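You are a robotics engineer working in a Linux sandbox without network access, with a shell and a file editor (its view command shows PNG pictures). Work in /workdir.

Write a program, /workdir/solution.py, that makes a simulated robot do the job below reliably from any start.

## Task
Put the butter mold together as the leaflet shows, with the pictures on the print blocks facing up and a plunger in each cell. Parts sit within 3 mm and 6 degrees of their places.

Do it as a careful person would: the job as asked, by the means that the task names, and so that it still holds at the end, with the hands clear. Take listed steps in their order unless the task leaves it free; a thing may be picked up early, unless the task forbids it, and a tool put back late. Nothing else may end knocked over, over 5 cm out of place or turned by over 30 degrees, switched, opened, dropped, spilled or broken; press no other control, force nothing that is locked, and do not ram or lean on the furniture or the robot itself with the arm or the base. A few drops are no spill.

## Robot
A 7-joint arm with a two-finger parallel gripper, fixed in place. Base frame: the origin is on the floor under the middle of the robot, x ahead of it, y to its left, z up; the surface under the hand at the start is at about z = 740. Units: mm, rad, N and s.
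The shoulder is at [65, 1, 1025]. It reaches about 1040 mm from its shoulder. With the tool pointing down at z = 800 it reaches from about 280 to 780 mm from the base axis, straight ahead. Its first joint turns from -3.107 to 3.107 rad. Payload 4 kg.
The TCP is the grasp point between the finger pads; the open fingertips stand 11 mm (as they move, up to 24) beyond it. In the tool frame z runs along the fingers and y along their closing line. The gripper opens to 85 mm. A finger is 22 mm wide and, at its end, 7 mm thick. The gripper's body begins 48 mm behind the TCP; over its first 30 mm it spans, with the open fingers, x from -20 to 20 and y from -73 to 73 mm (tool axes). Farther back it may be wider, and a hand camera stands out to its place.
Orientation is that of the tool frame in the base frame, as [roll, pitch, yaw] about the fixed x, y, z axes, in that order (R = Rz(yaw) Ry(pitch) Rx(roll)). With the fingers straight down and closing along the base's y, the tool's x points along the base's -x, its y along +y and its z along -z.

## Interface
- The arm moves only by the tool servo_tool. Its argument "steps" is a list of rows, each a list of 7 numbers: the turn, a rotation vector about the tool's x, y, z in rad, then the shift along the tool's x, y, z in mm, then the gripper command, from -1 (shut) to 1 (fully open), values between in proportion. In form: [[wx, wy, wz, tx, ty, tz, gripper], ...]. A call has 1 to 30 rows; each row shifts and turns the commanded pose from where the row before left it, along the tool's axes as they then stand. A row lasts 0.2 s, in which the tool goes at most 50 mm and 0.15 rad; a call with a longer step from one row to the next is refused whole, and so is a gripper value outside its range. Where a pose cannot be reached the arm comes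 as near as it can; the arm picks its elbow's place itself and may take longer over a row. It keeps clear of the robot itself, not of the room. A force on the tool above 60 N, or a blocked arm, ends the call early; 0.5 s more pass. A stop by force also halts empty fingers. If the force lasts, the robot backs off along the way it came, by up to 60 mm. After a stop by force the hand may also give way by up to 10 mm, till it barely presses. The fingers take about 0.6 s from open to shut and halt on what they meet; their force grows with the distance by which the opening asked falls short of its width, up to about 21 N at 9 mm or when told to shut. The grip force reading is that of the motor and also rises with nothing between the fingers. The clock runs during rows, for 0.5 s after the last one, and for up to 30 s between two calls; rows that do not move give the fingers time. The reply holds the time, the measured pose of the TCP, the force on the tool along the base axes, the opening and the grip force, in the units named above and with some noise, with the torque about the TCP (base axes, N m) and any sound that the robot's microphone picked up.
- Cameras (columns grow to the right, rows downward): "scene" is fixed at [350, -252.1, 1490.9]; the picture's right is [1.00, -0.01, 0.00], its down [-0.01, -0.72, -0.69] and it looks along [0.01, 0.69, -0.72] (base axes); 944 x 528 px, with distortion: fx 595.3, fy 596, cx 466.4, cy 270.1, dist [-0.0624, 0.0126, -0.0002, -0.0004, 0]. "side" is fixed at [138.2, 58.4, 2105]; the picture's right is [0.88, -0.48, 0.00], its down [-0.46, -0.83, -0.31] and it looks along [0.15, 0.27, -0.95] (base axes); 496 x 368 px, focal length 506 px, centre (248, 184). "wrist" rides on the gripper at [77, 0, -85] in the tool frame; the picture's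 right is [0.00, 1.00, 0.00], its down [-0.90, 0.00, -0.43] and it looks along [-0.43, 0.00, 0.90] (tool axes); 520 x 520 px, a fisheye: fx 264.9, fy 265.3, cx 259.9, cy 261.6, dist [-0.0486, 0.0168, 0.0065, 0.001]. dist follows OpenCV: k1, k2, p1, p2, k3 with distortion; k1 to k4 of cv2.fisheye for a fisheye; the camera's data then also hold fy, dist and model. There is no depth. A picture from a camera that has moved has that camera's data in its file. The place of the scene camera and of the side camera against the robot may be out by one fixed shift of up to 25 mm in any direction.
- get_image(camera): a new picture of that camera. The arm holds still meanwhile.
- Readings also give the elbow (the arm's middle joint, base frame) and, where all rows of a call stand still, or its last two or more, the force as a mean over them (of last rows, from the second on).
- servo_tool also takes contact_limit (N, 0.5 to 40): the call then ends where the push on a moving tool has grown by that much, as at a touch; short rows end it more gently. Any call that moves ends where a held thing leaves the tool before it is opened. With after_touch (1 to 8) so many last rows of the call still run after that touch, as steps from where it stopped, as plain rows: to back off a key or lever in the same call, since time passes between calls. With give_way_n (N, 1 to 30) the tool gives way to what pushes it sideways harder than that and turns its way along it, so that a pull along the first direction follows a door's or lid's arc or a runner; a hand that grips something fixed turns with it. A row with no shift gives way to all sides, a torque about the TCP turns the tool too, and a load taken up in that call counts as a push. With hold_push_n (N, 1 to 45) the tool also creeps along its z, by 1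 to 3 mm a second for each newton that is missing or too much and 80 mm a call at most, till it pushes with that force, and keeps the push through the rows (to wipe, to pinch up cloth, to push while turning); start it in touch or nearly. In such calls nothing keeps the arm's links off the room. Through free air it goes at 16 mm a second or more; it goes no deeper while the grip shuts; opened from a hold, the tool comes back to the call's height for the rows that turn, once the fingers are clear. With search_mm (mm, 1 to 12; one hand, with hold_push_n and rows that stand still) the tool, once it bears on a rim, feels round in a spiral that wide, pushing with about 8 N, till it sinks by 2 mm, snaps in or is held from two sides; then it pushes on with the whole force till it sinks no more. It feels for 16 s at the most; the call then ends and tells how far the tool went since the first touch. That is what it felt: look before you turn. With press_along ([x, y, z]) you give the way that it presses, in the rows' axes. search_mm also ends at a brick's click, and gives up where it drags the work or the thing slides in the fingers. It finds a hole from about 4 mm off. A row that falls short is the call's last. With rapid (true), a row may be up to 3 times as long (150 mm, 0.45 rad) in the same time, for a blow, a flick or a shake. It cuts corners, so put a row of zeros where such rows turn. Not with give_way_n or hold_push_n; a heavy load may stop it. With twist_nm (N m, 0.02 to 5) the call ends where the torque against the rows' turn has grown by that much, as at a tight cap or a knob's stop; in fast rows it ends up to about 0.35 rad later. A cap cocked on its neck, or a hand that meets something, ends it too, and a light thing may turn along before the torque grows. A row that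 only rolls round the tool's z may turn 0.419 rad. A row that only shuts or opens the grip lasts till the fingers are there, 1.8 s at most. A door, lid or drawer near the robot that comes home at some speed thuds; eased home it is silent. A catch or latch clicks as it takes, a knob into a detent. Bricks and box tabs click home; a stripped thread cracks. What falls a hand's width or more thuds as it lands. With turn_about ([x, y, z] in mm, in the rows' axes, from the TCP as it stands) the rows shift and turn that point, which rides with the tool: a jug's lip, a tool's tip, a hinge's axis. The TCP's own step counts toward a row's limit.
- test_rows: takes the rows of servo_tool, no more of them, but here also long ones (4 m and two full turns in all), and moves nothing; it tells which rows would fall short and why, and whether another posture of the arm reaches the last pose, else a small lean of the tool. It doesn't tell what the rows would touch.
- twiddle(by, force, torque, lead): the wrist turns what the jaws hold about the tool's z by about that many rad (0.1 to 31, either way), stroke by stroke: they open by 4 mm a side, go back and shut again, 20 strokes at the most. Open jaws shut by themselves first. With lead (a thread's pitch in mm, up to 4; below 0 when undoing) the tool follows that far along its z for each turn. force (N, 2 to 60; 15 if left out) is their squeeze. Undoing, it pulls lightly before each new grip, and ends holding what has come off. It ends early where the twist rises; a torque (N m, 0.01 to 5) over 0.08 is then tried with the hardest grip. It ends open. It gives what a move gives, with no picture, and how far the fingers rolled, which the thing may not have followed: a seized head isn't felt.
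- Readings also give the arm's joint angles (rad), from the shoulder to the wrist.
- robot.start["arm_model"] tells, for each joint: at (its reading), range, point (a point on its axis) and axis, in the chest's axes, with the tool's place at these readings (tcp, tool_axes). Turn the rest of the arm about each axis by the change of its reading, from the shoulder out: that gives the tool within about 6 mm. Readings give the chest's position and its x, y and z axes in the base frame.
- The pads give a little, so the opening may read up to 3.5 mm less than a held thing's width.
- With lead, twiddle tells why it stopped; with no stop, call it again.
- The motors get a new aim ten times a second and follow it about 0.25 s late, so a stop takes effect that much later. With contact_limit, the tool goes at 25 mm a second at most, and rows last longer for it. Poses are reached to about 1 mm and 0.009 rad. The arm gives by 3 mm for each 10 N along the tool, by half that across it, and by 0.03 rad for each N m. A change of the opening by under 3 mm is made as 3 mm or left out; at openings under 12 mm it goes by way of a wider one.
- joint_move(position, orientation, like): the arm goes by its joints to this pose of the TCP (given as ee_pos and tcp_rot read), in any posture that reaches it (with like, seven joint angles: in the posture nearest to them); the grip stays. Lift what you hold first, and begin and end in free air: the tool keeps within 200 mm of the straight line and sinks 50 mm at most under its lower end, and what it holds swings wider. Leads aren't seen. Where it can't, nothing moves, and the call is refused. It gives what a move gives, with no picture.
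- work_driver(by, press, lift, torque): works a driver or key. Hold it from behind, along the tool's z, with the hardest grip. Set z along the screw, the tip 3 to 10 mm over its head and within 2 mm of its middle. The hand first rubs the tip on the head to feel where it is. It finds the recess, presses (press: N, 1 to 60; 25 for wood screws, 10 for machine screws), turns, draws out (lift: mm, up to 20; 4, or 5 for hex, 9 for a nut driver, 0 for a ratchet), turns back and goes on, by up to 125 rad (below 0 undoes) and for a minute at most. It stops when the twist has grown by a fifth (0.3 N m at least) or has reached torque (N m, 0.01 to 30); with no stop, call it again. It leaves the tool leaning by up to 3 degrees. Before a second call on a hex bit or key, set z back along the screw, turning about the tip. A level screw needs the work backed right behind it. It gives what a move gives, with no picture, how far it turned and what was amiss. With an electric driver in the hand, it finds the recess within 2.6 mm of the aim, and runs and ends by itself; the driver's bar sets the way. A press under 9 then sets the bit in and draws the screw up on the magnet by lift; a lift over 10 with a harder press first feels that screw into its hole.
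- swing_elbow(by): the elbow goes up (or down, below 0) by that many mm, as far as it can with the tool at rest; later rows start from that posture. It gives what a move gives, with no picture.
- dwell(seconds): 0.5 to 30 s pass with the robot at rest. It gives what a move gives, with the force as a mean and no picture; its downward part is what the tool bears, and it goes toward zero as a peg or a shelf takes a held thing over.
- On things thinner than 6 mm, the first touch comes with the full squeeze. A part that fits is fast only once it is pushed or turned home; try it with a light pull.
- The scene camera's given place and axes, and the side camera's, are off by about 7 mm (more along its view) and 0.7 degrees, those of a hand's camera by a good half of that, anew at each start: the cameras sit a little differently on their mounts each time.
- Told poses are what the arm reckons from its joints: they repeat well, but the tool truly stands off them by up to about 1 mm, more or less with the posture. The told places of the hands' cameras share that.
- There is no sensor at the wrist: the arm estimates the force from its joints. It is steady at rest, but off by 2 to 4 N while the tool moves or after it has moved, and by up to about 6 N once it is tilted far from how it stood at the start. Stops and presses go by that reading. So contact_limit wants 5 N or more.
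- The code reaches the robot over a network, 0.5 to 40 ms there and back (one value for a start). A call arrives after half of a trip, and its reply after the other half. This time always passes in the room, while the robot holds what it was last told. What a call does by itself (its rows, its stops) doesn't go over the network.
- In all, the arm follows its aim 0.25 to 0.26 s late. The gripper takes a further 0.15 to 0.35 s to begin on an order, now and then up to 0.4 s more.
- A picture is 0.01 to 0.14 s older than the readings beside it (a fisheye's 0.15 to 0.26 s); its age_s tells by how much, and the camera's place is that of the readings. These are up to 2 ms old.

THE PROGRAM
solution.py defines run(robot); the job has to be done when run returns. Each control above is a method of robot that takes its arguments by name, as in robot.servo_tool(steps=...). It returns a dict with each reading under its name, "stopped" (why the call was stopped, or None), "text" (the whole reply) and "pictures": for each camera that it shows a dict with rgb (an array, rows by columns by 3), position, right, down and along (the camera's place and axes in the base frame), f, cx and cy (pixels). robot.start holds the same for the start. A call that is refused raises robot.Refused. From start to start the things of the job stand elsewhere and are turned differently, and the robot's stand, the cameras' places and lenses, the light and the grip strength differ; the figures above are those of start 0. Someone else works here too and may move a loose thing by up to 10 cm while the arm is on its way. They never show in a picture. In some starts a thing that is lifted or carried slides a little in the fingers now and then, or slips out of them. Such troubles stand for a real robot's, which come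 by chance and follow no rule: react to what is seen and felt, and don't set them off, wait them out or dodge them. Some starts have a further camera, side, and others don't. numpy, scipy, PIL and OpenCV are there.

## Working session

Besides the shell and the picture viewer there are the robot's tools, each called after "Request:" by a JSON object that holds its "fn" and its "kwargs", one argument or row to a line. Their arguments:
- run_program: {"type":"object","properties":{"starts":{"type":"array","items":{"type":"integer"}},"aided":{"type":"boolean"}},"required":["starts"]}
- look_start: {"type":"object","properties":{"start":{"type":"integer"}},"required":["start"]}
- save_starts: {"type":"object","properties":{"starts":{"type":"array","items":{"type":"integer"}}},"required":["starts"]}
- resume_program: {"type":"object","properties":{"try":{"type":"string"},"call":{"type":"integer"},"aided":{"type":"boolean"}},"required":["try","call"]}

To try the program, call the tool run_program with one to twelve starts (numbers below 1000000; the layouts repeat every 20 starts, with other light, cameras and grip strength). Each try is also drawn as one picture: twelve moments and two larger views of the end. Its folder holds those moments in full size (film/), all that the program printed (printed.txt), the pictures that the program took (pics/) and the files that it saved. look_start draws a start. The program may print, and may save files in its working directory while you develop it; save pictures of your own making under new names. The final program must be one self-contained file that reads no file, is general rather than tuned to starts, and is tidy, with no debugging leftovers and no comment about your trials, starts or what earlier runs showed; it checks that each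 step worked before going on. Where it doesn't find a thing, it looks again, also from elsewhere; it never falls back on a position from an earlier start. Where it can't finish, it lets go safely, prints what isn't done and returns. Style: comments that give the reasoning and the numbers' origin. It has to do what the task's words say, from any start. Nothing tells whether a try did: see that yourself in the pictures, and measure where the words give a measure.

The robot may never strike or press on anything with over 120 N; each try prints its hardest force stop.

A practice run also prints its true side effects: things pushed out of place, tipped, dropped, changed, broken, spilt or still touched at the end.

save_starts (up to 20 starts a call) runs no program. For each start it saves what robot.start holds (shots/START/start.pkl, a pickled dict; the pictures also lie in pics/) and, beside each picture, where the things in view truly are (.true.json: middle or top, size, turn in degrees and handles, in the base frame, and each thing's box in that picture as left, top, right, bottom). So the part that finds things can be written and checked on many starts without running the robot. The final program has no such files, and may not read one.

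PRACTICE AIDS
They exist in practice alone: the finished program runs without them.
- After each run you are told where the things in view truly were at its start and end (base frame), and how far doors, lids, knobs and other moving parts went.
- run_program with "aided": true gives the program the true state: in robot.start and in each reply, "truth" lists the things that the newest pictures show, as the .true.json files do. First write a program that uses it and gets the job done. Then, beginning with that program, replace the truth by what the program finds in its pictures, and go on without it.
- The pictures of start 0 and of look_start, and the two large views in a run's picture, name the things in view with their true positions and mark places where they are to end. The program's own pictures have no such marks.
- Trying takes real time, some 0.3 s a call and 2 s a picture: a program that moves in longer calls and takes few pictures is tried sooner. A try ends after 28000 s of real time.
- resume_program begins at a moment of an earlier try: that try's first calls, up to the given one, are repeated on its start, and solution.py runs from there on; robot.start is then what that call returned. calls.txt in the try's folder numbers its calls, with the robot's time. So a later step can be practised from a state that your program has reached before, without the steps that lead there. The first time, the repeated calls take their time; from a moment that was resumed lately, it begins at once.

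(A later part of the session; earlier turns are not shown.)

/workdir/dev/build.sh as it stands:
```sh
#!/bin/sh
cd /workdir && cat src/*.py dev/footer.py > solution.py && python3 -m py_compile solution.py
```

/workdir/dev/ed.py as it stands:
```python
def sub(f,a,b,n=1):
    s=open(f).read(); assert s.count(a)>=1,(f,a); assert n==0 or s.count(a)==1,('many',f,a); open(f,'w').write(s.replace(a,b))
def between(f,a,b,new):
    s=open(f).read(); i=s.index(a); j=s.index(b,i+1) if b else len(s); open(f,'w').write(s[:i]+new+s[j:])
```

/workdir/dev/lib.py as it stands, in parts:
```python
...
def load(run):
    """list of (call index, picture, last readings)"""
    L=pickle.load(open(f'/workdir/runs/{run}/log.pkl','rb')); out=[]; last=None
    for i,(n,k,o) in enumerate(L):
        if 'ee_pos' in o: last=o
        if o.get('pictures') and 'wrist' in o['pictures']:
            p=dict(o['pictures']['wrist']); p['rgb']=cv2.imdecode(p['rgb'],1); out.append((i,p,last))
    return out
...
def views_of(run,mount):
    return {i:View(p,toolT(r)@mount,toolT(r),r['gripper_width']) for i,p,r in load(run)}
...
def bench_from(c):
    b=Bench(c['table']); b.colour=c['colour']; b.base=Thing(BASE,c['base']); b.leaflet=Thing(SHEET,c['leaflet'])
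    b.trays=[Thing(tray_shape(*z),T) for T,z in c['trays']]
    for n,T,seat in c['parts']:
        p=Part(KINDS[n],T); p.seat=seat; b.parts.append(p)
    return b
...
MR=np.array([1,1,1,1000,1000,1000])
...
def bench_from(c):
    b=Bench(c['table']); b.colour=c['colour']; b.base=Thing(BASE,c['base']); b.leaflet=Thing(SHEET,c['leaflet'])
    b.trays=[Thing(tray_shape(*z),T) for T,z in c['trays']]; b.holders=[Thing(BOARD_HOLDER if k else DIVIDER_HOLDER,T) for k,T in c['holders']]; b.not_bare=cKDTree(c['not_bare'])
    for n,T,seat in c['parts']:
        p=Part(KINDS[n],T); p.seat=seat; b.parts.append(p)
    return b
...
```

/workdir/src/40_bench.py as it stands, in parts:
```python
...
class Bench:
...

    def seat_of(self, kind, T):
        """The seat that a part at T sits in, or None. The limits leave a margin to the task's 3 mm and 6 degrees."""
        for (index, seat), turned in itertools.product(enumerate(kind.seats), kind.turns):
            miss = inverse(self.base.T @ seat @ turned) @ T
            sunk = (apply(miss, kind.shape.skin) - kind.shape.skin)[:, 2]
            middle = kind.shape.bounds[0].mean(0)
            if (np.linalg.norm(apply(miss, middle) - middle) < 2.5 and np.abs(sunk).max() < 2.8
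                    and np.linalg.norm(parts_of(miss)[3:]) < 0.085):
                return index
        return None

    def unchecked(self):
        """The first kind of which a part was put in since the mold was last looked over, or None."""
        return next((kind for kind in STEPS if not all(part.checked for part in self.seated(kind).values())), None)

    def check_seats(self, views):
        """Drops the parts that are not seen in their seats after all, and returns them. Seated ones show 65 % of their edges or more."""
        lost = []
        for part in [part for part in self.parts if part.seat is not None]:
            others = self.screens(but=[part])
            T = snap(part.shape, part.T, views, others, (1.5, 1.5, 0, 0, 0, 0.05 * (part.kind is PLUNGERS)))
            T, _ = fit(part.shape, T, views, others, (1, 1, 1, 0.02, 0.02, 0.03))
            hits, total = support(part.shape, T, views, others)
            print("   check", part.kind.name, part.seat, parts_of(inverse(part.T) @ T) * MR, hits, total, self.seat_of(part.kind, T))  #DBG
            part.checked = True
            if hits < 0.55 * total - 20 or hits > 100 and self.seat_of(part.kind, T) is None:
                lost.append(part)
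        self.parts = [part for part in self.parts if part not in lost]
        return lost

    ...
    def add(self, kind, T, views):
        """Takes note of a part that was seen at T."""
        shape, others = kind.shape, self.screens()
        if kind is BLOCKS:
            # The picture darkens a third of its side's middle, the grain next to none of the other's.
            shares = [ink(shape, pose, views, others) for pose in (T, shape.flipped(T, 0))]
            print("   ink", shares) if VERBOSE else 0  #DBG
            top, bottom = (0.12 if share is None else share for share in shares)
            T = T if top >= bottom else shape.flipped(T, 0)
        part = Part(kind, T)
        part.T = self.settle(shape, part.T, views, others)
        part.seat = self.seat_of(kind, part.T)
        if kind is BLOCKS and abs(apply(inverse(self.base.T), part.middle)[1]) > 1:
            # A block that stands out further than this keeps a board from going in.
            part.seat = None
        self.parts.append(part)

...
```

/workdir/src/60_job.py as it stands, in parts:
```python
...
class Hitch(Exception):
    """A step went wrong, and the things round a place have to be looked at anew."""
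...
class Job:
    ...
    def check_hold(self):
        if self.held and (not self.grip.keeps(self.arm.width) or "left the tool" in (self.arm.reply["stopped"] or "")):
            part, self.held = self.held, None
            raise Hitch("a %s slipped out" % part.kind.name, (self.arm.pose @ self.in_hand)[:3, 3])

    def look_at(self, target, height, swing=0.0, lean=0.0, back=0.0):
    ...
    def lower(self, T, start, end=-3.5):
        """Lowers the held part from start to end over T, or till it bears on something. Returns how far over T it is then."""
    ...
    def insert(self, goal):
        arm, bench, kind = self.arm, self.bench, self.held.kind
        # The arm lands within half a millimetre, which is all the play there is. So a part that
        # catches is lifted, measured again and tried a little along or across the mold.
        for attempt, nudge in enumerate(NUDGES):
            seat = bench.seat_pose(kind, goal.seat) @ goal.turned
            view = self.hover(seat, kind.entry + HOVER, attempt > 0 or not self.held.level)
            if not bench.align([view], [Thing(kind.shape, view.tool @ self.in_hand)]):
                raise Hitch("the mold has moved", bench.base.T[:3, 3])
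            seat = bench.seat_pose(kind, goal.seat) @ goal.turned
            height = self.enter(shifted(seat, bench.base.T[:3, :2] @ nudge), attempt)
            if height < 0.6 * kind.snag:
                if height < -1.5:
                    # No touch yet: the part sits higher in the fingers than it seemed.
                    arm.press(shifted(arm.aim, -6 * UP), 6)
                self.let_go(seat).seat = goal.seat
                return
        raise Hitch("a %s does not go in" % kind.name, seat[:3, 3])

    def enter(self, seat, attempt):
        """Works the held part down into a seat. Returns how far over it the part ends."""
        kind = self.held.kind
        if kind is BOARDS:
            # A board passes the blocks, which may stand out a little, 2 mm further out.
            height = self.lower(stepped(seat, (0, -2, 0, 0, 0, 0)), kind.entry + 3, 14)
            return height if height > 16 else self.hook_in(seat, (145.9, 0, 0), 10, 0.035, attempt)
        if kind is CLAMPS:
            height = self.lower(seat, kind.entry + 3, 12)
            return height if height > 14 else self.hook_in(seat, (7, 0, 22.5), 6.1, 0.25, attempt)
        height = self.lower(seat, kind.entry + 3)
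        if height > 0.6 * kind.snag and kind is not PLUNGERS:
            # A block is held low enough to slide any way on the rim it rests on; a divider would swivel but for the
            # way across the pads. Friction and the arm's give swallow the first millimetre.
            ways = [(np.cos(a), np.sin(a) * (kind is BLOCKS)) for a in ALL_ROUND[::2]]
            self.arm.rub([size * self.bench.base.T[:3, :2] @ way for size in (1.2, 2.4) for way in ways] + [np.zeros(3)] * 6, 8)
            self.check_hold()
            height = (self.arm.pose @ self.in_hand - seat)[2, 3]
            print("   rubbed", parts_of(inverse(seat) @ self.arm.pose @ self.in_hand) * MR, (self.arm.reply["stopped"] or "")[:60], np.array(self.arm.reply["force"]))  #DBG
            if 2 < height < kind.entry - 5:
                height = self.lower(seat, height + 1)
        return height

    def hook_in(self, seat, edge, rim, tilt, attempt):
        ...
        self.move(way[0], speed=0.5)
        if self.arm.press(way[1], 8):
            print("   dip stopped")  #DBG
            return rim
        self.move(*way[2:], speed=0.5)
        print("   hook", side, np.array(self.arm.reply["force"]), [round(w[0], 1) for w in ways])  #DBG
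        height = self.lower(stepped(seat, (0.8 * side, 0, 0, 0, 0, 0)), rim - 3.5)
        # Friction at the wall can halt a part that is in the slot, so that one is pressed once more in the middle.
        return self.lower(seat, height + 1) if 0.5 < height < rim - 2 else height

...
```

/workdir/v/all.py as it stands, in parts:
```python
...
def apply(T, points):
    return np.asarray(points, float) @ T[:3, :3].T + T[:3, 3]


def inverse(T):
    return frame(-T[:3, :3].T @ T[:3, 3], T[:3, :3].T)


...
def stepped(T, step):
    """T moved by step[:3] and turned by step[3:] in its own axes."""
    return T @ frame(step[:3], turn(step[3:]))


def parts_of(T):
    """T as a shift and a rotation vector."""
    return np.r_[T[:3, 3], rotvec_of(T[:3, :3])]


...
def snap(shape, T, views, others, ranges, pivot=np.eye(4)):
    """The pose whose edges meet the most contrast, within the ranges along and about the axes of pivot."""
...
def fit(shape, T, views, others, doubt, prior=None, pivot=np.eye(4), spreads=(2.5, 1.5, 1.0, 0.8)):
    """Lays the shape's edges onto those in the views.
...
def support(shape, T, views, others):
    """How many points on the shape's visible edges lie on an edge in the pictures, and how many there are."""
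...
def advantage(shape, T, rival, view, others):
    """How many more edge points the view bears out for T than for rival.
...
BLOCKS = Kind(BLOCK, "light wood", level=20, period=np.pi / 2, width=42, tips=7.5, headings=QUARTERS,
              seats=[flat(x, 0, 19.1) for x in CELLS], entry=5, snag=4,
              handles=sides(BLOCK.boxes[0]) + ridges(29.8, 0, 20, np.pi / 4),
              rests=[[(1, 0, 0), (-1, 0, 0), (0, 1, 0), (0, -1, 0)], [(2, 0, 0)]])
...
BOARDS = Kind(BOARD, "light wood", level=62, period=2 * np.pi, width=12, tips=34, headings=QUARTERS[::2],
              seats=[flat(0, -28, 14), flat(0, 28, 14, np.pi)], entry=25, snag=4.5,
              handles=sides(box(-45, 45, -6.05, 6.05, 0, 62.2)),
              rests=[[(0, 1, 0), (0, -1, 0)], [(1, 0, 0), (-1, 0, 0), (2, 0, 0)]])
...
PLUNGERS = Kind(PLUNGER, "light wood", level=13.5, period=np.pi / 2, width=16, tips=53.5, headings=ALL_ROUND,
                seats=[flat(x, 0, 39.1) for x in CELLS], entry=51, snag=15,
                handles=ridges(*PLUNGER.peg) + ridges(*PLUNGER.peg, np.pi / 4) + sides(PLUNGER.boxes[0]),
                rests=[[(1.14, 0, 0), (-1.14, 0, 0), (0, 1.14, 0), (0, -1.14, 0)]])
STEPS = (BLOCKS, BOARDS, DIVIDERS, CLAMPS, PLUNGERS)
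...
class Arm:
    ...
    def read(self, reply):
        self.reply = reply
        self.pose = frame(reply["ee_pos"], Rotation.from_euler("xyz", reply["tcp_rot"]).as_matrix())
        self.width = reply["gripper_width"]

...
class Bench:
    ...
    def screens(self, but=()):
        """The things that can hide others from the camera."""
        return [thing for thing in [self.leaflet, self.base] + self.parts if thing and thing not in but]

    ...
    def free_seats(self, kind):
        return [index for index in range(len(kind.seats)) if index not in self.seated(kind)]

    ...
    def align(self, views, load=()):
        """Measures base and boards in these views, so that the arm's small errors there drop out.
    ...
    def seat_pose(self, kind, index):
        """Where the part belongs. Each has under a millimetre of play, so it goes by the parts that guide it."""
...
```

View /workdir/v/t.png

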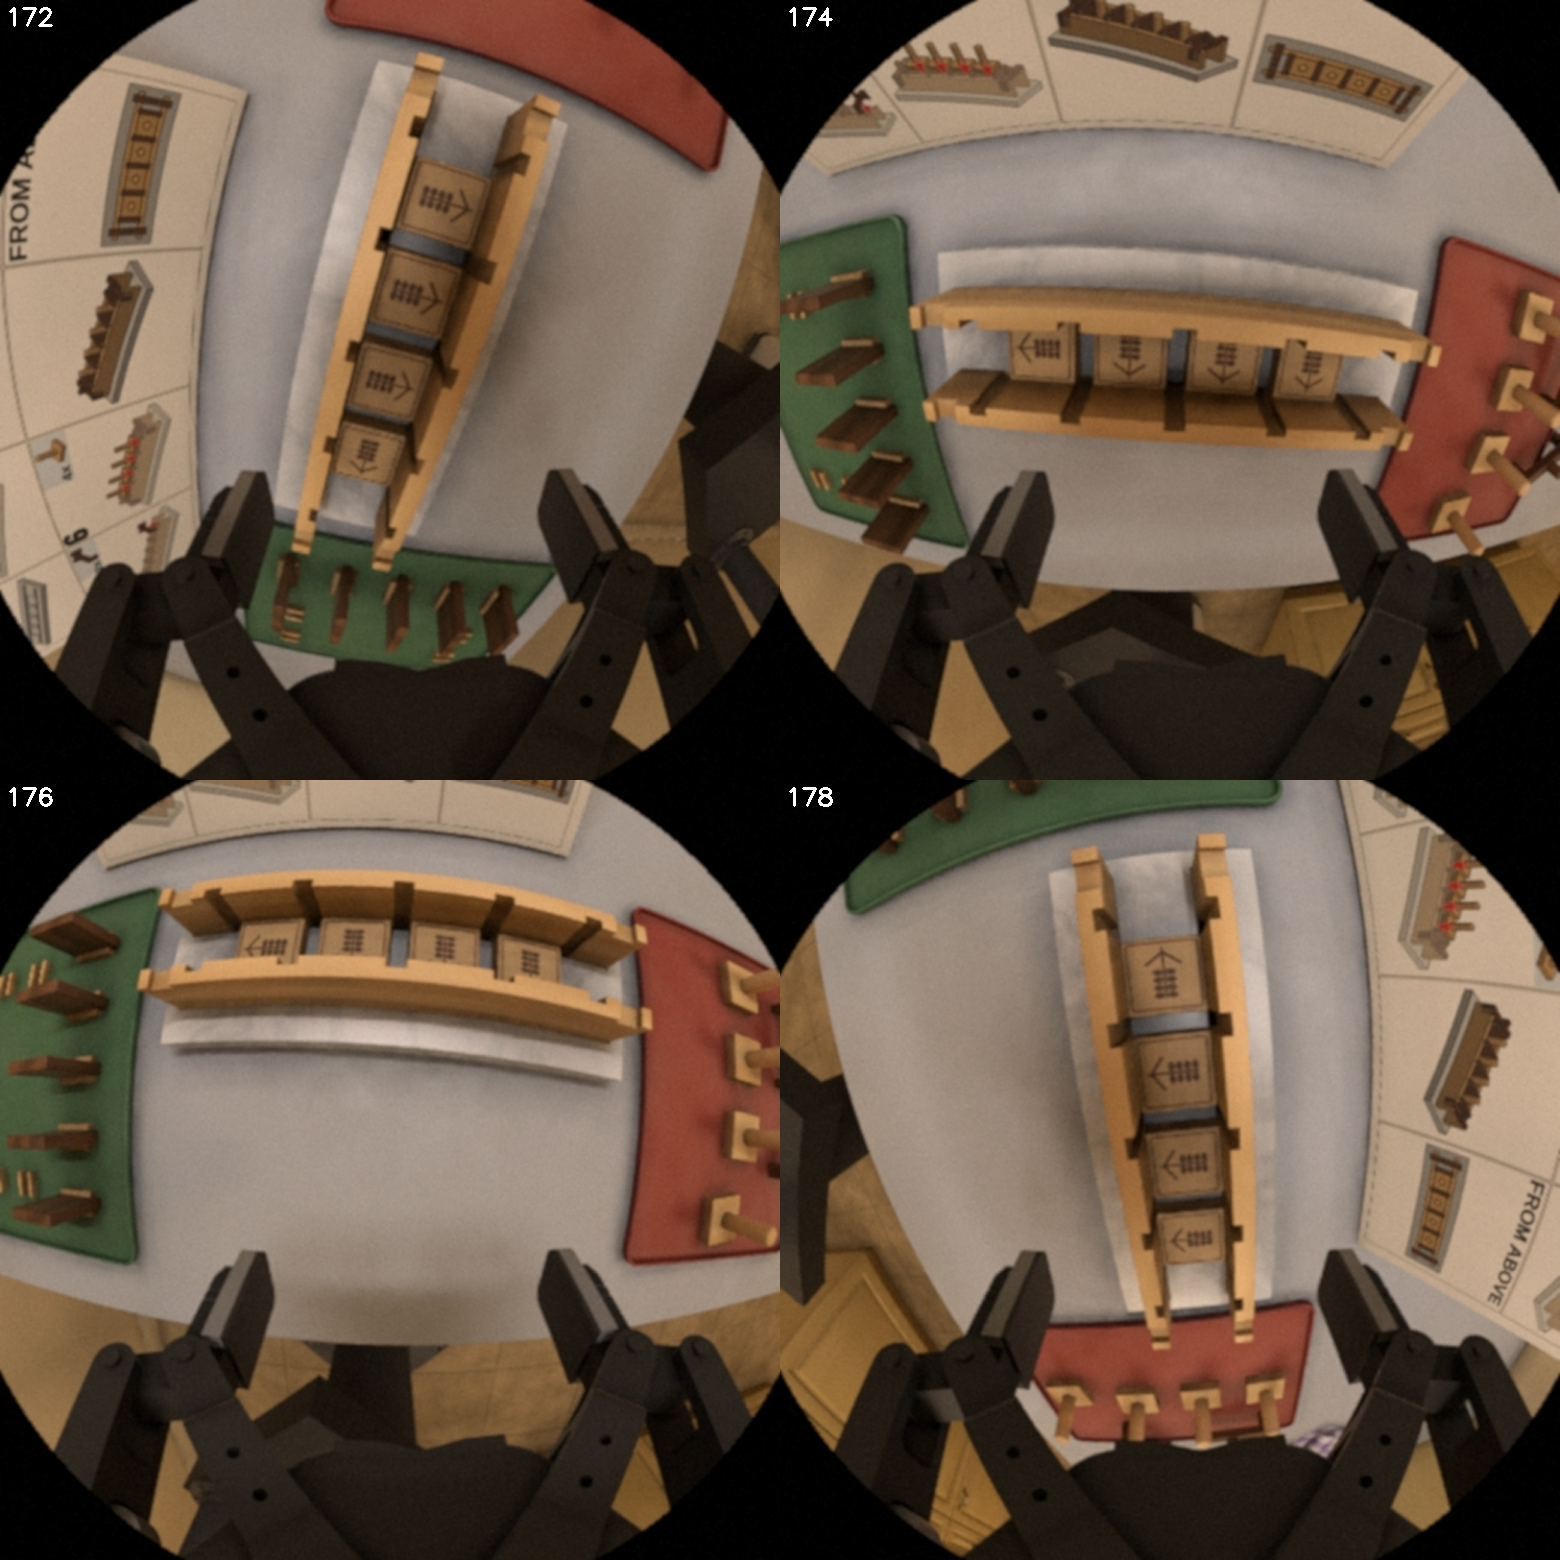

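```bash
cd /workdir && export OMP_NUM_THREADS=1 OPENBLAS_NUM_THREADS=1 && ls runs | tr '\n' ' '; echo; grep -h "   check" runs/0{16,24,32}*/dbg.txt | python3 -c "
import sys,re,numpy as np,collections
D=collections.defaultdict(list)
for l in sys.stdin:
    m=re.match(r'\s+check (\w+) (\d) \[(.*)\] (\d+) (\d+) (\w+)',l)
    v=np.array(m[3].split(),float); D[m[1]].append(np.r_[np.linalg.norm(v[:2]),abs(v[2]),np.linalg.norm(v[3:5]),abs(v[5]),int(m[4]),int(m[5]),int(m[4])/max(1,int(m[5]))])
np.set_printoptions(precision=2,suppress=True,linewidth=200)
for k,a in D.items():
    a=np.array(a); print(k,len(a)); print(np.quantile(a,[0,0.01,0.5,0.9,0.99,1],axis=0))
"
```

```text
002_start0 003_start0 004_start0 005_start0 005_start12 005_start5 006_start1 006_start10 006_start11 006_start2 006_start3 006_start4 006_start6 006_start7 006_start8 006_start9 007_start0 007_start12 007_start13 007_start14 007_start15 007_start16 007_start17 007_start18 007_start19 007_start5 008_start4 009_start0 009_start1 009_start2 009_start3 010_start2 011_start0 011_start1 011_start10 011_start3 011_start4 011_start6 011_start8 011_start9 012_start0 013_start0 014_start13 014_start18 014_start5 014_start6 015_start20 015_start21 015_start23 015_start24 015_start28 015_start29 016_start25 016_start26 016_start38 016_start40 017_start38 018_start38 019_start40 020_start26 021_start38 022_start26 023_start25 024_start41 024_start44 024_start45 024_start46 024_start47 024_start54 025_start46 026_start47 027_start54 028_start46 029_start46 030_start47 031_start54 032_start62 032_start63 032_start68 032_start69 032_start70 032_start71 
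block 292
[[  0.     0.     0.     0.     0.     0.     0.  ]
 [  0.     0.     0.     0.     0.     0.     0.  ]
 [  0.42   0.1    2.41   1.3   52.    61.     0.91]
 [  1.     0.5    7.96   4.89 257.   275.     1.  ]
 [  2.25   1.    13.5    8.24 271.09 296.     1.  ]
 [  2.75   1.1   16.1   10.3  273.   297.     1.  ]]
board 116
[[   0.      0.      0.1     0.    421.    470.      0.74]
 [   0.      0.      0.25    0.    425.75  476.05    0.77]
 [   0.2     0.3     2.6     0.3   591.5   622.      0.96]
 [   0.51    0.6     5.64    0.95  999.5  1105.5     0.99]
 [   1.01    0.8    10.74    1.58 1126.1  1198.45    1.  ]
 [   1.1     0.9    11.71    1.9  1140.   1214.      1.  ]]
divider 210
[[  0.     0.     0.2    0.   165.   198.     0.61]
 [  0.     0.     0.25   0.01 167.09 207.18   0.64]
 [  0.58   0.2    2.61   3.   221.   268.     0.84]
 [  0.99   0.5    4.27   9.72 250.   288.     0.9 ]
 [  1.25   0.9    6.41  16.72 269.   307.     0.93]
 [  1.39   1.3    7.11  18.8  273.   307.     0.93]]
clamp 56
[[  0.     0.     1.14   0.4  337.   360.     0.9 ]
 [  0.06   0.     1.2    0.4  338.65 363.3    0.9 ]
 [  0.72   0.3    6.37   4.25 450.5  480.5    0.96]
 [  1.49   0.8   11.94  10.75 559.   576.     0.98]
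 [  1.75   1.    14.53  15.96 589.35 598.45   1.  ]
 [  1.81   1.    15.26  19.7  591.   599.     1.  ]]
plunger 56
[[  0.22   0.     0.28   0.   149.   187.     0.68]
 [  0.22   0.     0.57   0.06 155.6  188.1    0.69]
 [  0.71   0.2    4.    10.55 204.5  235.5    0.9 ]
 [  0.95   0.45   7.06  25.4  237.5  262.     0.95]
 [  1.14   0.7    9.1   48.07 256.15 281.6    0.97]
 [  1.14   0.7    9.44  51.7  260.   286.     0.97]]
```

```bash
cd /workdir && export OMP_NUM_THREADS=1 OPENBLAS_NUM_THREADS=1 && cat > dev/t_check.py <<'EOF'
exec(open('/workdir/dev/lib.py').read())
import io,contextlib
rows=[]
for run in sys.argv[1:]:
    St=pickle.load(open(f'/workdir/runs/{run}/states.pkl','rb')); V=None
    for c in St:
        if c['what']!='inspect': continue
        V=V or views_of(run,c['mount']); idx=[i for i in sorted(V) if i>c['call']][:4]; views=[V[i] for i in idx]
        b=bench_from(c)
        with contextlib.redirect_stdout(io.StringIO()): b.align(views)
        for part in [p for p in b.parts if p.seat is not None]:
            others=b.screens(but=[part])
            T = snap(part.shape, part.T, views, others, (1.5, 1.5, 0, 0, 0, 0.05 * (part.kind is PLUNGERS)))
            T, _ = fit(part.shape, T, views, others, (1, 1, 1, 0.02, 0.02, 0.03))
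            h,t=support(part.shape,T,views,others)
            S_,_=fit(part.shape,part.T,views,others,(0.15,0.15,0.15,0.003,0.003,0.01))
            h2,t2=support(part.shape,S_,views,others)
            d=parts_of(inverse(part.T)@T)
            adv=sum(advantage(part.shape,T,S_,v,others) for v in views)
            if np.linalg.norm(d[:3])>1.5 or (t2>60 and h2<0.62*t2): print(run,c['call'],part.kind.name,part.seat,d*MR,h,t,'seat',parts_of(inverse(part.T)@S_)[:3],h2,t2,'adv',round(adv,1))
EOF
python3 dev/t_check.py $(ls runs | grep -E '^(024|032)')
```

```text
024_start41 245 divider 4 [-1.17 -0.7  -0.67 -2.09 -1.75  0.22] 269 297 seat [-0.1  -0.06  0.08] 213 297 adv 0.0
024_start41 294 clamp 1 [ 1.69  0.09  0.28 -1.89 -7.17  2.69] 558 576 seat [0.36 0.05 0.26] 405 568 adv 0.6
024_start41 370 clamp 1 [ 1.78 -0.17 -0.08  0.81 -2.96  0.93] 563 578 seat [0.35 0.02 0.25] 418 581 adv 0.0
024_start44 325 block 2 [ 0.55 -1.41  0.08 -1.09  0.77  7.84] 36 62 seat [ 0.04 -0.    0.02] 55 56 adv 0.0
024_start44 418 clamp 1 [ 1.65  0.06  0.13  1.1  -3.69 -0.48] 588 598 seat [0.41 0.03 0.22] 404 570 adv 0.0
024_start45 331 clamp 0 [ 1.54  0.09  0.81 -4.29  1.06  2.13] 546 548 seat [ 0.28  0.1  -0.13] 412 548 adv 0.0
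024_start45 331 clamp 1 [ 1.62  0.62  0.33  0.42 -5.41  1.39] 580 583 seat [0.3  0.12 0.22] 325 561 adv 0.0
024_start45 409 clamp 1 [ 1.45  0.5   0.25  1.88 -4.53  5.19] 565 574 seat [0.44 0.12 0.31] 514 572 adv 0.0
024_start46 278 divider 1 [-0.11 -0.95 -0.06 -1.99  0.09  5.39] 175 277 seat [-0.02 -0.05  0.01] 157 278 adv 0.0
024_start46 452 plunger 1 [-0.25  0.93 -0.2   5.22  4.27  3.25] 183 260 seat [-0.02  0.   -0.01] 155 251 adv 0.0
024_start47 308 block 1 [ 0.01 -1.57  0.02  1.16  0.27 -4.52] 21 38 seat [ 0.   -0.02 -0.  ] 31 40 adv 0.0
024_start47 358 clamp 0 [-1.36 -0.23  0.7  -5.1  10.24  0.45] 416 439 seat [-0.18  0.04  0.11] 259 437 adv 0.0
024_start54 187 block 3 [ 0.91  0.5  -1.1   1.73 -6.07  3.99] 128 134 seat [-0.02  0.03  0.  ] 137 164 adv 0.0
024_start54 323 block 3 [-2.15  0.25 -0.25  2.17 -2.31 -0.91] 12 43 seat [0.01 0.01 0.01] 37 53 adv 11.4
024_start54 323 block 2 [ 0.21  0.29 -0.08  1.02  2.01 -3.02] 34 61 seat [ 0. -0.  0.] 36 61 adv 0.0
024_start54 373 block 3 [ 0.5   1.42  0.02  0.45 -0.08 -0.58] 3 24 seat [0.01 0.   0.  ] 22 53 adv 0.0
024_start54 373 block 1 [ 1.43  0.6   0.17  1.77 -0.38  0.22] 20 62 seat [0.   0.01 0.  ] 18 50 adv 0.0
032_start62 168 block 3 [ -2.73  -0.48   0.24   6.29  -6.93 -10.3 ] 139 151 seat [-0.02 -0.05 -0.02] 121 147 adv 4.1
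032_start62 195 block 3 [ -0.18   2.61  -0.01  -4.45 -13.28   1.46] 138 159 seat [0.02 0.03 0.  ] 112 167 adv 5.5
032_start68 276 block 1 [ 0.42 -0.14  0.26  0.63 -0.92 -2.55] 27 42 seat [-0.01 -0.01  0.  ] 41 72 adv 0.0
032_start68 331 block 3 [-2.63 -0.   -0.14  0.28 -7.48 -0.66] 38 41 seat [0.02 0.   0.01] 27 41 adv 7.7
032_start68 331 clamp 0 [  1.55  -0.16   0.15   1.92 -11.51  -5.55] 354 388 seat [ 0.22 -0.04  0.16] 257 374 adv 0.7
032_start70 252 block 3 [ 0.96  1.55 -0.   -0.28 -0.3   2.38] 17 42 seat [ 0.  0. -0.] 1 33 adv 0.2
```

```bash
cd /workdir && export OMP_NUM_THREADS=1 OPENBLAS_NUM_THREADS=1 && cat > dev/t_check2.py <<'EOF'
# how the seat check scores an empty seat
exec(open('/workdir/dev/lib.py').read())
import io,contextlib,collections
D=collections.defaultdict(list)
for run in sys.argv[1:]:
    St=pickle.load(open(f'/workdir/runs/{run}/states.pkl','rb')); V=None
    for c in St:
        if c['what']!='inspect': continue
        V=V or views_of(run,c['mount']); idx=[i for i in sorted(V) if i>c['call']][:4]; views=[V[i] for i in idx]
        b=bench_from(c)
        with contextlib.redirect_stdout(io.StringIO()): b.align(views)
        kind=next((k for k in STEPS if b.free_seats(k)),None)
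        todo=[(kind,views,b)] if kind else []
        if kind is BOARDS:
            b2=bench_from(c); b2.parts=[p for p in b2.parts if p.seat is None]
            todo.append((BLOCKS,[V[i] for i in sorted(V)[3:10][::2]],b2))
        for kind,views,b in todo:
          for i in b.free_seats(kind):
            others=b.screens(); T0=b.seat_pose(kind,i)
            T = snap(kind.shape, T0, views, others, (1.5, 1.5, 0, 0, 0, 0.05 * (kind is PLUNGERS)))
            T, _ = fit(kind.shape, T, views, others, (1, 1, 1, 0.02, 0.02, 0.03))
            h,t=support(kind.shape,T,views,others); D[kind.name].append((h,t,h/max(t,1),0.55*t-20-h))
for k,a in D.items():
    a=np.array(a); print(k,len(a)); print(np.quantile(a,[0,0.1,0.5,0.9,1],axis=0))
EOF
python3 dev/t_check2.py $(ls runs | grep -E '^(024|032)')
```

```text
board 24
[[ 219.    958.      0.2   171.55]
 [ 234.3  1016.8     0.21  217.05]
 [ 293.5  1077.5     0.26  303.03]
 [ 340.8  1162.      0.32  347.68]
 [ 370.   1255.      0.36  383.1 ]]
block 48
[[ 40.   211.     0.17   3.7 ]
 [ 60.1  242.     0.24  12.7 ]
 [ 92.5  277.     0.34  38.15]
 [119.9  299.2    0.43  71.67]
 [130.   328.     0.46  94.6 ]]
divider 65
[[ 47.   218.     0.19  -3.6 ]
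 [ 67.4  234.     0.27  14.78]
 [ 93.   273.     0.34  36.  ]
 [119.6  290.8    0.43  54.45]
 [133.   309.     0.49  76.6 ]]
clamp 22
[[ 74.   383.     0.18  72.7 ]
 [101.1  416.1    0.21  91.78]
 [125.   461.5    0.26 122.83]
 [151.8  573.     0.3  159.51]
 [165.   584.     0.31 165.2 ]]
plunger 44
[[ 21.   171.     0.09  19.4 ]
 [ 36.6  189.     0.15  23.86]
 [ 53.   230.     0.23  49.95]
 [ 68.   248.     0.31  78.95]
 [ 77.   259.     0.36  92.1 ]]
```

```bash
cd /workdir && python3 - <<'EOF'
exec(open('dev/ed.py').read())
f='src/40_bench.py'
between(f,"    def seat_of(self, kind, T):","    def unchecked(self):",'''    def seat_of(self, kind, T):
        """The seat that a part at T sits in, or None.

        The walls round a seat hold a part that is down in it to about a millimetre, and one that rests on
        them stands 5 mm higher. So the height decides, and the limits sideways only allow for the measuring.
        """
        for (index, seat), turned in itertools.product(enumerate(kind.seats), kind.turns):
            miss = inverse(self.base.T @ seat @ turned) @ T
            sunk = (apply(miss, kind.shape.skin) - kind.shape.skin)[:, 2]
            middle = kind.shape.bounds[0].mean(0)
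            if (np.abs(sunk).max() < 2.8 and np.linalg.norm(apply(miss, middle) - middle) < 4
                    and np.linalg.norm(parts_of(miss)[3:]) < 0.1):
                return index
        return None

    def doubt_seats(self):
        for part in self.parts:
            part.checked = False

''')
sub(f,'''        """Drops the parts that are not seen in their seats after all, and returns them. Seated ones show 65 % of their edges or more."""
''','''        """Drops the parts that are not seen in their seats after all, and returns them.

        A seated part shows over 60 % of its edges and an empty seat under 50 %. Too little is seen
        of a block between two dividers to tell, but it can't leave its cell.
        """
''')
sub(f,"            if hits < 0.55 * total - 20 or hits > 100 and self.seat_of(part.kind, T) is None:","            if total > 100 and (hits < 0.52 * total or self.seat_of(part.kind, T) is None):")
sub(f,'''        if kind is BLOCKS and abs(apply(inverse(self.base.T), part.middle)[1]) > 1:
            # A block that stands out further than this keeps a board from going in.
            part.seat = None
''','''        part.checked = part.seat is not None
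''')
f='src/60_job.py'
sub(f,'''            # A board passes the blocks, which may stand out a little, 2 mm further out.
            height = self.lower(stepped(seat, (0, -2, 0, 0, 0, 0)), kind.entry + 3, 14)''','''            # Nothing holds the blocks across the mold yet, so a board comes down further out and then lines them up.
            height = self.lower(stepped(seat, (0, -4, 0, 0, 0, 0)), kind.entry + 3, 14)''')
sub(f,'''            part, self.held = self.held, None
            raise Hitch("a %s slipped out"''','''            part, self.held = self.held, None
            self.bench.doubt_seats()
            raise Hitch("a %s slipped out"''')
sub(f,'''        raise Hitch("a %s does not go in"''','''        bench.doubt_seats()
        raise Hitch("a %s does not go in"''')
EOF
grep -n "checked" src/*.py; for s in 63 68 69 70 71; do echo == $s; grep -E "hook|dip|rubbed|after|Hitch" runs/032_start$s/dbg.txt | cut -c1-110 | tr -s ' ' | tail -n +5 | awk '{printf "%s | ", $0} END{print ""}' | cut -c1-3000; done
```

```text
src/25_parts.py:184:        self.kind, self.seat, self.checked = kind, None, False
src/40_bench.py:156:            part.checked = False
src/40_bench.py:158:    def unchecked(self):
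src/40_bench.py:160:        return next((kind for kind in STEPS if not all(part.checked for part in self.seated(kind).values())), None)
src/40_bench.py:175:            part.checked = True
src/40_bench.py:246:        part.checked = part.seat is not None
src/50_plan.py:240:    checked = {}
src/50_plan.py:245:            if (end, lift, back) not in checked:
src/50_plan.py:248:                checked[end, lift, back] = next(
src/50_plan.py:250:            legs.append(checked[end, lift, back])
src/60_job.py:441:                if bench.unchecked() and bench.unchecked() is not kind:
== 63
 hook -1 [ 2.5 -0.7 -1.7] [-15.2, -15.2] |  after [ 0.3 -0.4 -0.1 1.1 1.4 1.1] stopped in row [ 0.8 -0.9 0.3] |  hook -1 [-1.8 -1.7 -1.3] [-15.3, -15.3] |  after [-0.1 -0.2 0.1 -1. 1.8 0.6] stopped in row [ 0.7 -0.9 -1.3] |  after [ 0.5 0.3 -0.3 0.4 -2.4 0.2] [-0.3 -2.1 6.6] |  after [ 0.1 0.5 0.3 0. -2.6 -2.1] [-1. -2.1 4.1] |  after [-0.1 0.4 0.1 -0. 1.9 -1.8] [-1.2 -1.9 5.8] |  after [ 0.1 0.8 -0.4 2. -1.7 -2.1] stopped in row [ 0. -1.4 -0.2] |  after [-0.2 -0.1 0.4 1.8 -1.8 -5.1] stopped in row [ 0. -1.6 -0.2] |  hook 1 [ 1.4 -0.6 -0.7] [-0.6, -8.1] |  after [-1. -0.5 0.7 -3.8 1.1 2.9] stopped in row [-0.8 -1.5 -0.5] |  after [-0.8 -0.7 0.6 -5.8 1.1 0.9] stopped in row [-1.4 -1.7 -0.1] |  hook -1 [-0.2 -2. -0.5] [-10.3, -2.9] |  after [-1. -0.5 0.8 -1.7 4.9 2.9] [ 0.4 -2.3 5.3] |  after [-0.9 -0.4 0.9 -1.7 2.9 4.9] [-0.5 -2.5 5.3] |  after [ 0.4 0.3 0. 1.6 -1.6 4.3] [-0.2 -2.2 5.9] |  after [-0.3 -0.5 -0.6 -0.1 0.4 0.4] stopped in row [ 1. -2.4 1.2] |  after [ 0.1 0.4 -0.2 3.4 1.4 -2.8] stopped in row [ 0.2 -0.7 -0.1] |  after [ 0.1 -0.3 -0.1 3.4 3.1 0.1] [ 0.4 -1.7 3.9] | 
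== 68
 after [ 0.2 0.6 0.4 -0.9 -0.2 2.1] stopped in row [ 0.2 -1.6 1.8] |  hook 1 [ 1. -0.8 -1.8] [-15.1, -15.1] |  after [ 0.1 -0.1 -0.1 0.5 2.1 -0.3] stopped in row [ 0. -0.2 1.2] |  hook -1 [-0.9 -2.7 -2.1] [-15.2, -15.2] |  after [-0.3 0.1 0.7 -2.2 0.3 0.3] stopped in row [-0.3 -1.2 -1.2] |  after [-1. -0.2 0.7 -1.2 2.3 0.4] stopped in row [ 0.7 -2. 1.2] |  after [ 0.1 0. 0.2 -1.2 0.2 2.5] [-0.6 -1.1 6.7] |  after [ 0.6 -0.2 -0.6 -0.6 -0.8 1.3] [-0.5 -2.4 6.1] |  after [ 0.6 0.3 0. 1.8 -0.2 -4.3] [-0.5 -1.9 4.9] |  after [ 0.2 0.1 0.4 -1.7 1.3 2.7] [-0.6 -2.4 6.2] |  after [ 0.1 0.8 0.2 1.8 -1.1 -1.2] [-0.3 -0.7 5.2] |  hook 1 [ 0.3 -0.8 -0.2] [-1.1, -8.7] |  after [-0.1 -0.3 0.4 0.6 2.6 -1. ] stopped in row [ 0. -1.4 1.5] |  hook 1 [1.2 1.2 0.3] [-0.8] |  after [ 0.4 -0. 0.5 -0.4 0.8 -1.5] [ 0. -1.8 5.5] |  after [ 0.7 -0.3 -0.1 -3.7 -1.2 -6.7] [ 0.1 -1.9 6.4] |  after [ 0.5 0.1 -0.9 -0.7 -0.4 2.1] [ 0.8 -1. 6.6] |  after [ 0.3 -0.8 -0.1 -4.5 -1.4 -3.1] stopped in row [ 1.5 -0.3 1. ] |  after [ 0.1 -1. -0.2 -2.4 1. -6.7] stopped in row [ 0.3 -0.9 1.4] | 
== 69
 hook -1 [ 2.5 -0.8 -2.2] [-15.2, -15.2] |  after [0.6 0.7 0.1 2.9 0. 0.5] stopped in row [0.8 0. 0.9] |  hook -1 [-2.8 1.4 -1.4] [-15.8, -15.8] |  after [ 0.3 -0.8 0.2 -4.6 0.1 -1.7] [-2. 0.5 4.4] |  after [0.3 0. 0. 0.1 0.9 4. ] [-1.4 -0.8 5.9] |  after [ 0.4 0.8 0.2 0.3 -3.5 4.2] [-1.7 -0.6 4.3] |  after [ 0.3 -0.5 0.1 0.5 -1.9 -3.1] [ 0.7 -0.2 5.8] |  after [ 0.1 -0.1 0.3 3.3 -1.9 0.2] [-0.9 -0.4 5.2] |  after [-0.1 0. 0.1 0.2 1.3 5. ] [-0.8 -0.8 5.7] |  hook 1 [0.7 0. 0.7] [-7.8] |  after [ 0.2 -0.3 0.5 -5.9 3.3 1.9] [-0.3 -1.4 7.2] |  after [ 0.2 -0.7 0.6 -5.9 1.3 1.9] [-0.9 0.4 6.4] |  hook -1 [-1.8 -0.1 0.5] [-8.0] |  after [-0.3 -0.5 0.6 -4.4 0.2 3.5] [-2.1 -1.9 8. ] |  after [-0.2 -0.9 0.6 -4.4 0.2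 3.5] [-1.6 -2.3 7.6] |  after [ 0.1 -1.2 -0.2 1.3 1.3 -0.6] [-0.5 -1.2 6.6] |  after [ 1.2 0.1 -0.2 -2.9 -1.2 -1.1] stopped in row [-0.2 -0.5 1.2] |  after [ 1. -0.1 0.3 -1. -1.7 -0.3] stopped in row [-0.4 -1.5 0.8] |  after [ 0.4 -1. -0.4 -2. -0.3 -2.1] [-0.9 -1.3 7.4] | 
== 70
 hook 1 [ 0.5 0. -0.8] [-15.6, -15.6] |  after [-0.1 0.6 0.2 1. 2.2 -2.2] stopped in row [-2.3 -0.7 0.1] |  hook -1 [-0.5 -0.8 -0.8] [-16.4, -16.4] |  after [ 0.4 -0.3 0.6 0.2 -2.7 -2.1] stopped in row [-0.9 -2.4 2. ] |  after [ 0.4 -0.3 0.4 0.2 -2.7 -2.1] stopped in row [-1. -3.7 1.6] |  after [-0.8 -0.1 -0.4 -2. 6.3 2.6] stopped in row [-0.2 -2.2 0.7] |  after [-0.7 0.2 0.3 2. 7. -1.7] stopped in row [-0.9 0.1 1. ] |  after [ 0.1 0.4 0.4 -0.8 3.1 1.3] stopped in row [ 0.1 -0.7 0.9] |  after [-0.2 0.2 0.2 -2.4 0.9 1.1] stopped in row [-0.6 -3. 2.3] |  after [-0.5 0.5 -0.1 1.8 4.9 3.3] [-1.4 -1.6 6.7] |  hook -1 [ 0.4 -2.9 0.1] [-6.6] |  after [ 0.8 -0.5 0.9 1.1 -2.1 5.3] stopped in row [-0.6 -2.9 1.2] |  after [ 0.2 -1.1 0.7 1.1 -2.1 3.3] stopped in row [ 0. -2.3 1.1] |  hook -1 [-0.5 -2.8 0.4] [-9.0, -1.5] |  after [-0.2 -0. 0.5 0.4 -5.1 -0.7] [-1.2 -3.2 7.4] |  after [-0.3 0.6 -0.4 0.4 2.7 -4. ] stopped in row [ 0.6 -1.5 0.4] |  after [ 0.5 0.1 0.3 0.4 -1.3 1.9] stopped in row [-0.9 0.9 0.6] |  after [-0.1 -0.2 -0.2 -1. -4. 0.1] stopped in row [ 0.2 -1.9 0.9] |  after [-0.1 0.1 0.8 -0.1 -3.6 2.5] stopped in row [-1.5 -0.5 0.3] | 
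== 71
 after [ 0.5 -0.8 0. -1.3 -3.5 -2.4] [-3.3 -2.5 6.8] |  hook -1 [ 2.8 0. -0.8] [-15.0, -15.0] |  after [ 0.7 0. 4.4 -0.1 -2.5 -0.9] stopped in row [ 3.8 -1.6 0.1] |  after [ 0.1 0.4 4.4 -0.1 -2.5 -0.9] stopped in row [-0.1 -0.5 0.2] |  hook 1 [-2.3 0. -2.5] [-19.3, -19.3] |  after [ 0.1 0.1 0. 3.7 -0.8 0.9] stopped in row [-2.3 0. -0.7] |  hook 1 [ 2.1 -1.3 -2.5] [-21.8, -21.8] |  after [ 0.3 -0.3 -0.1 -1.9 -1.3 0.3] [-1.6 -1.7 5.2] |  after [ 0.1 0.2 0.2 0.4 0.9 -1.5] [-0.6 -0.8 4.8] |  after [-0.1 0.1 0.2 1.2 1.1 3.8] stopped in row [-1.1 -1. 0. ] |  after [ 0.1 -0.2 -0.1 2.1 2.1 -0.2] [-3.4 -1.5 6.1] |  after [-0.5 -1. 0.1 -0.1 1.4 -2.6] stopped in row [-0.7 -0.7 1.6] |  after [ 0.3 0.1 -0.1 1.9 -0.4 -0.2] [-2.6 -1.4 5.8] |  hook -1 [-1.2 0.5 0.5] [-8.6, -1.0] |  after [-0.3 -0.1 0.7 -0.8 0.3 0. ] [-2.2 0.1 4.9] |  after [-0.7 -0.2 0.6 -0.8 2.3 2. ] [-0.6 -0.3 4.4] |  hook 1 [ 2.5 -1. 0.1] [-7.9] |  after [ 0.6 -0.3 0.6 0.1 -0.3 0.5] stopped in row [-0.4 -1.2 0.2] |  after [ 0.2 -0.7 0.7 0.1 -0.3 0.5] stopped in row [-2. -0.5 0.9] |  after [ 0.2 -0.5 -0.1 0.3 0.3 5. ] [-2.5 -2.2 5.9] |  after [ 0.4 0.4 5.4 0.8 -3.2 2.1] stopped in row [-1.8 0. -0.2] | Hitch: a plunger is not where it was |  after [-0.2 -0.8 -0.1 -1.8 1.3 3.9] [-2.6 -1.3 4.4] |  after [ 0.5 -0.7 -0.1 2.9 -2.3 -0.9] [-3.3 -2.3 6.2] | 
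```

```bash
cd /workdir && python3 - <<'EOF'
exec(open('dev/ed.py').read())
sub('src/60_job.py',"if 0.5 < height < rim - 2 else height","if 1 < height < rim - 2 else height")
EOF
sh dev/build.sh && cp -r src bak/src5
```

```text
(no output)
```

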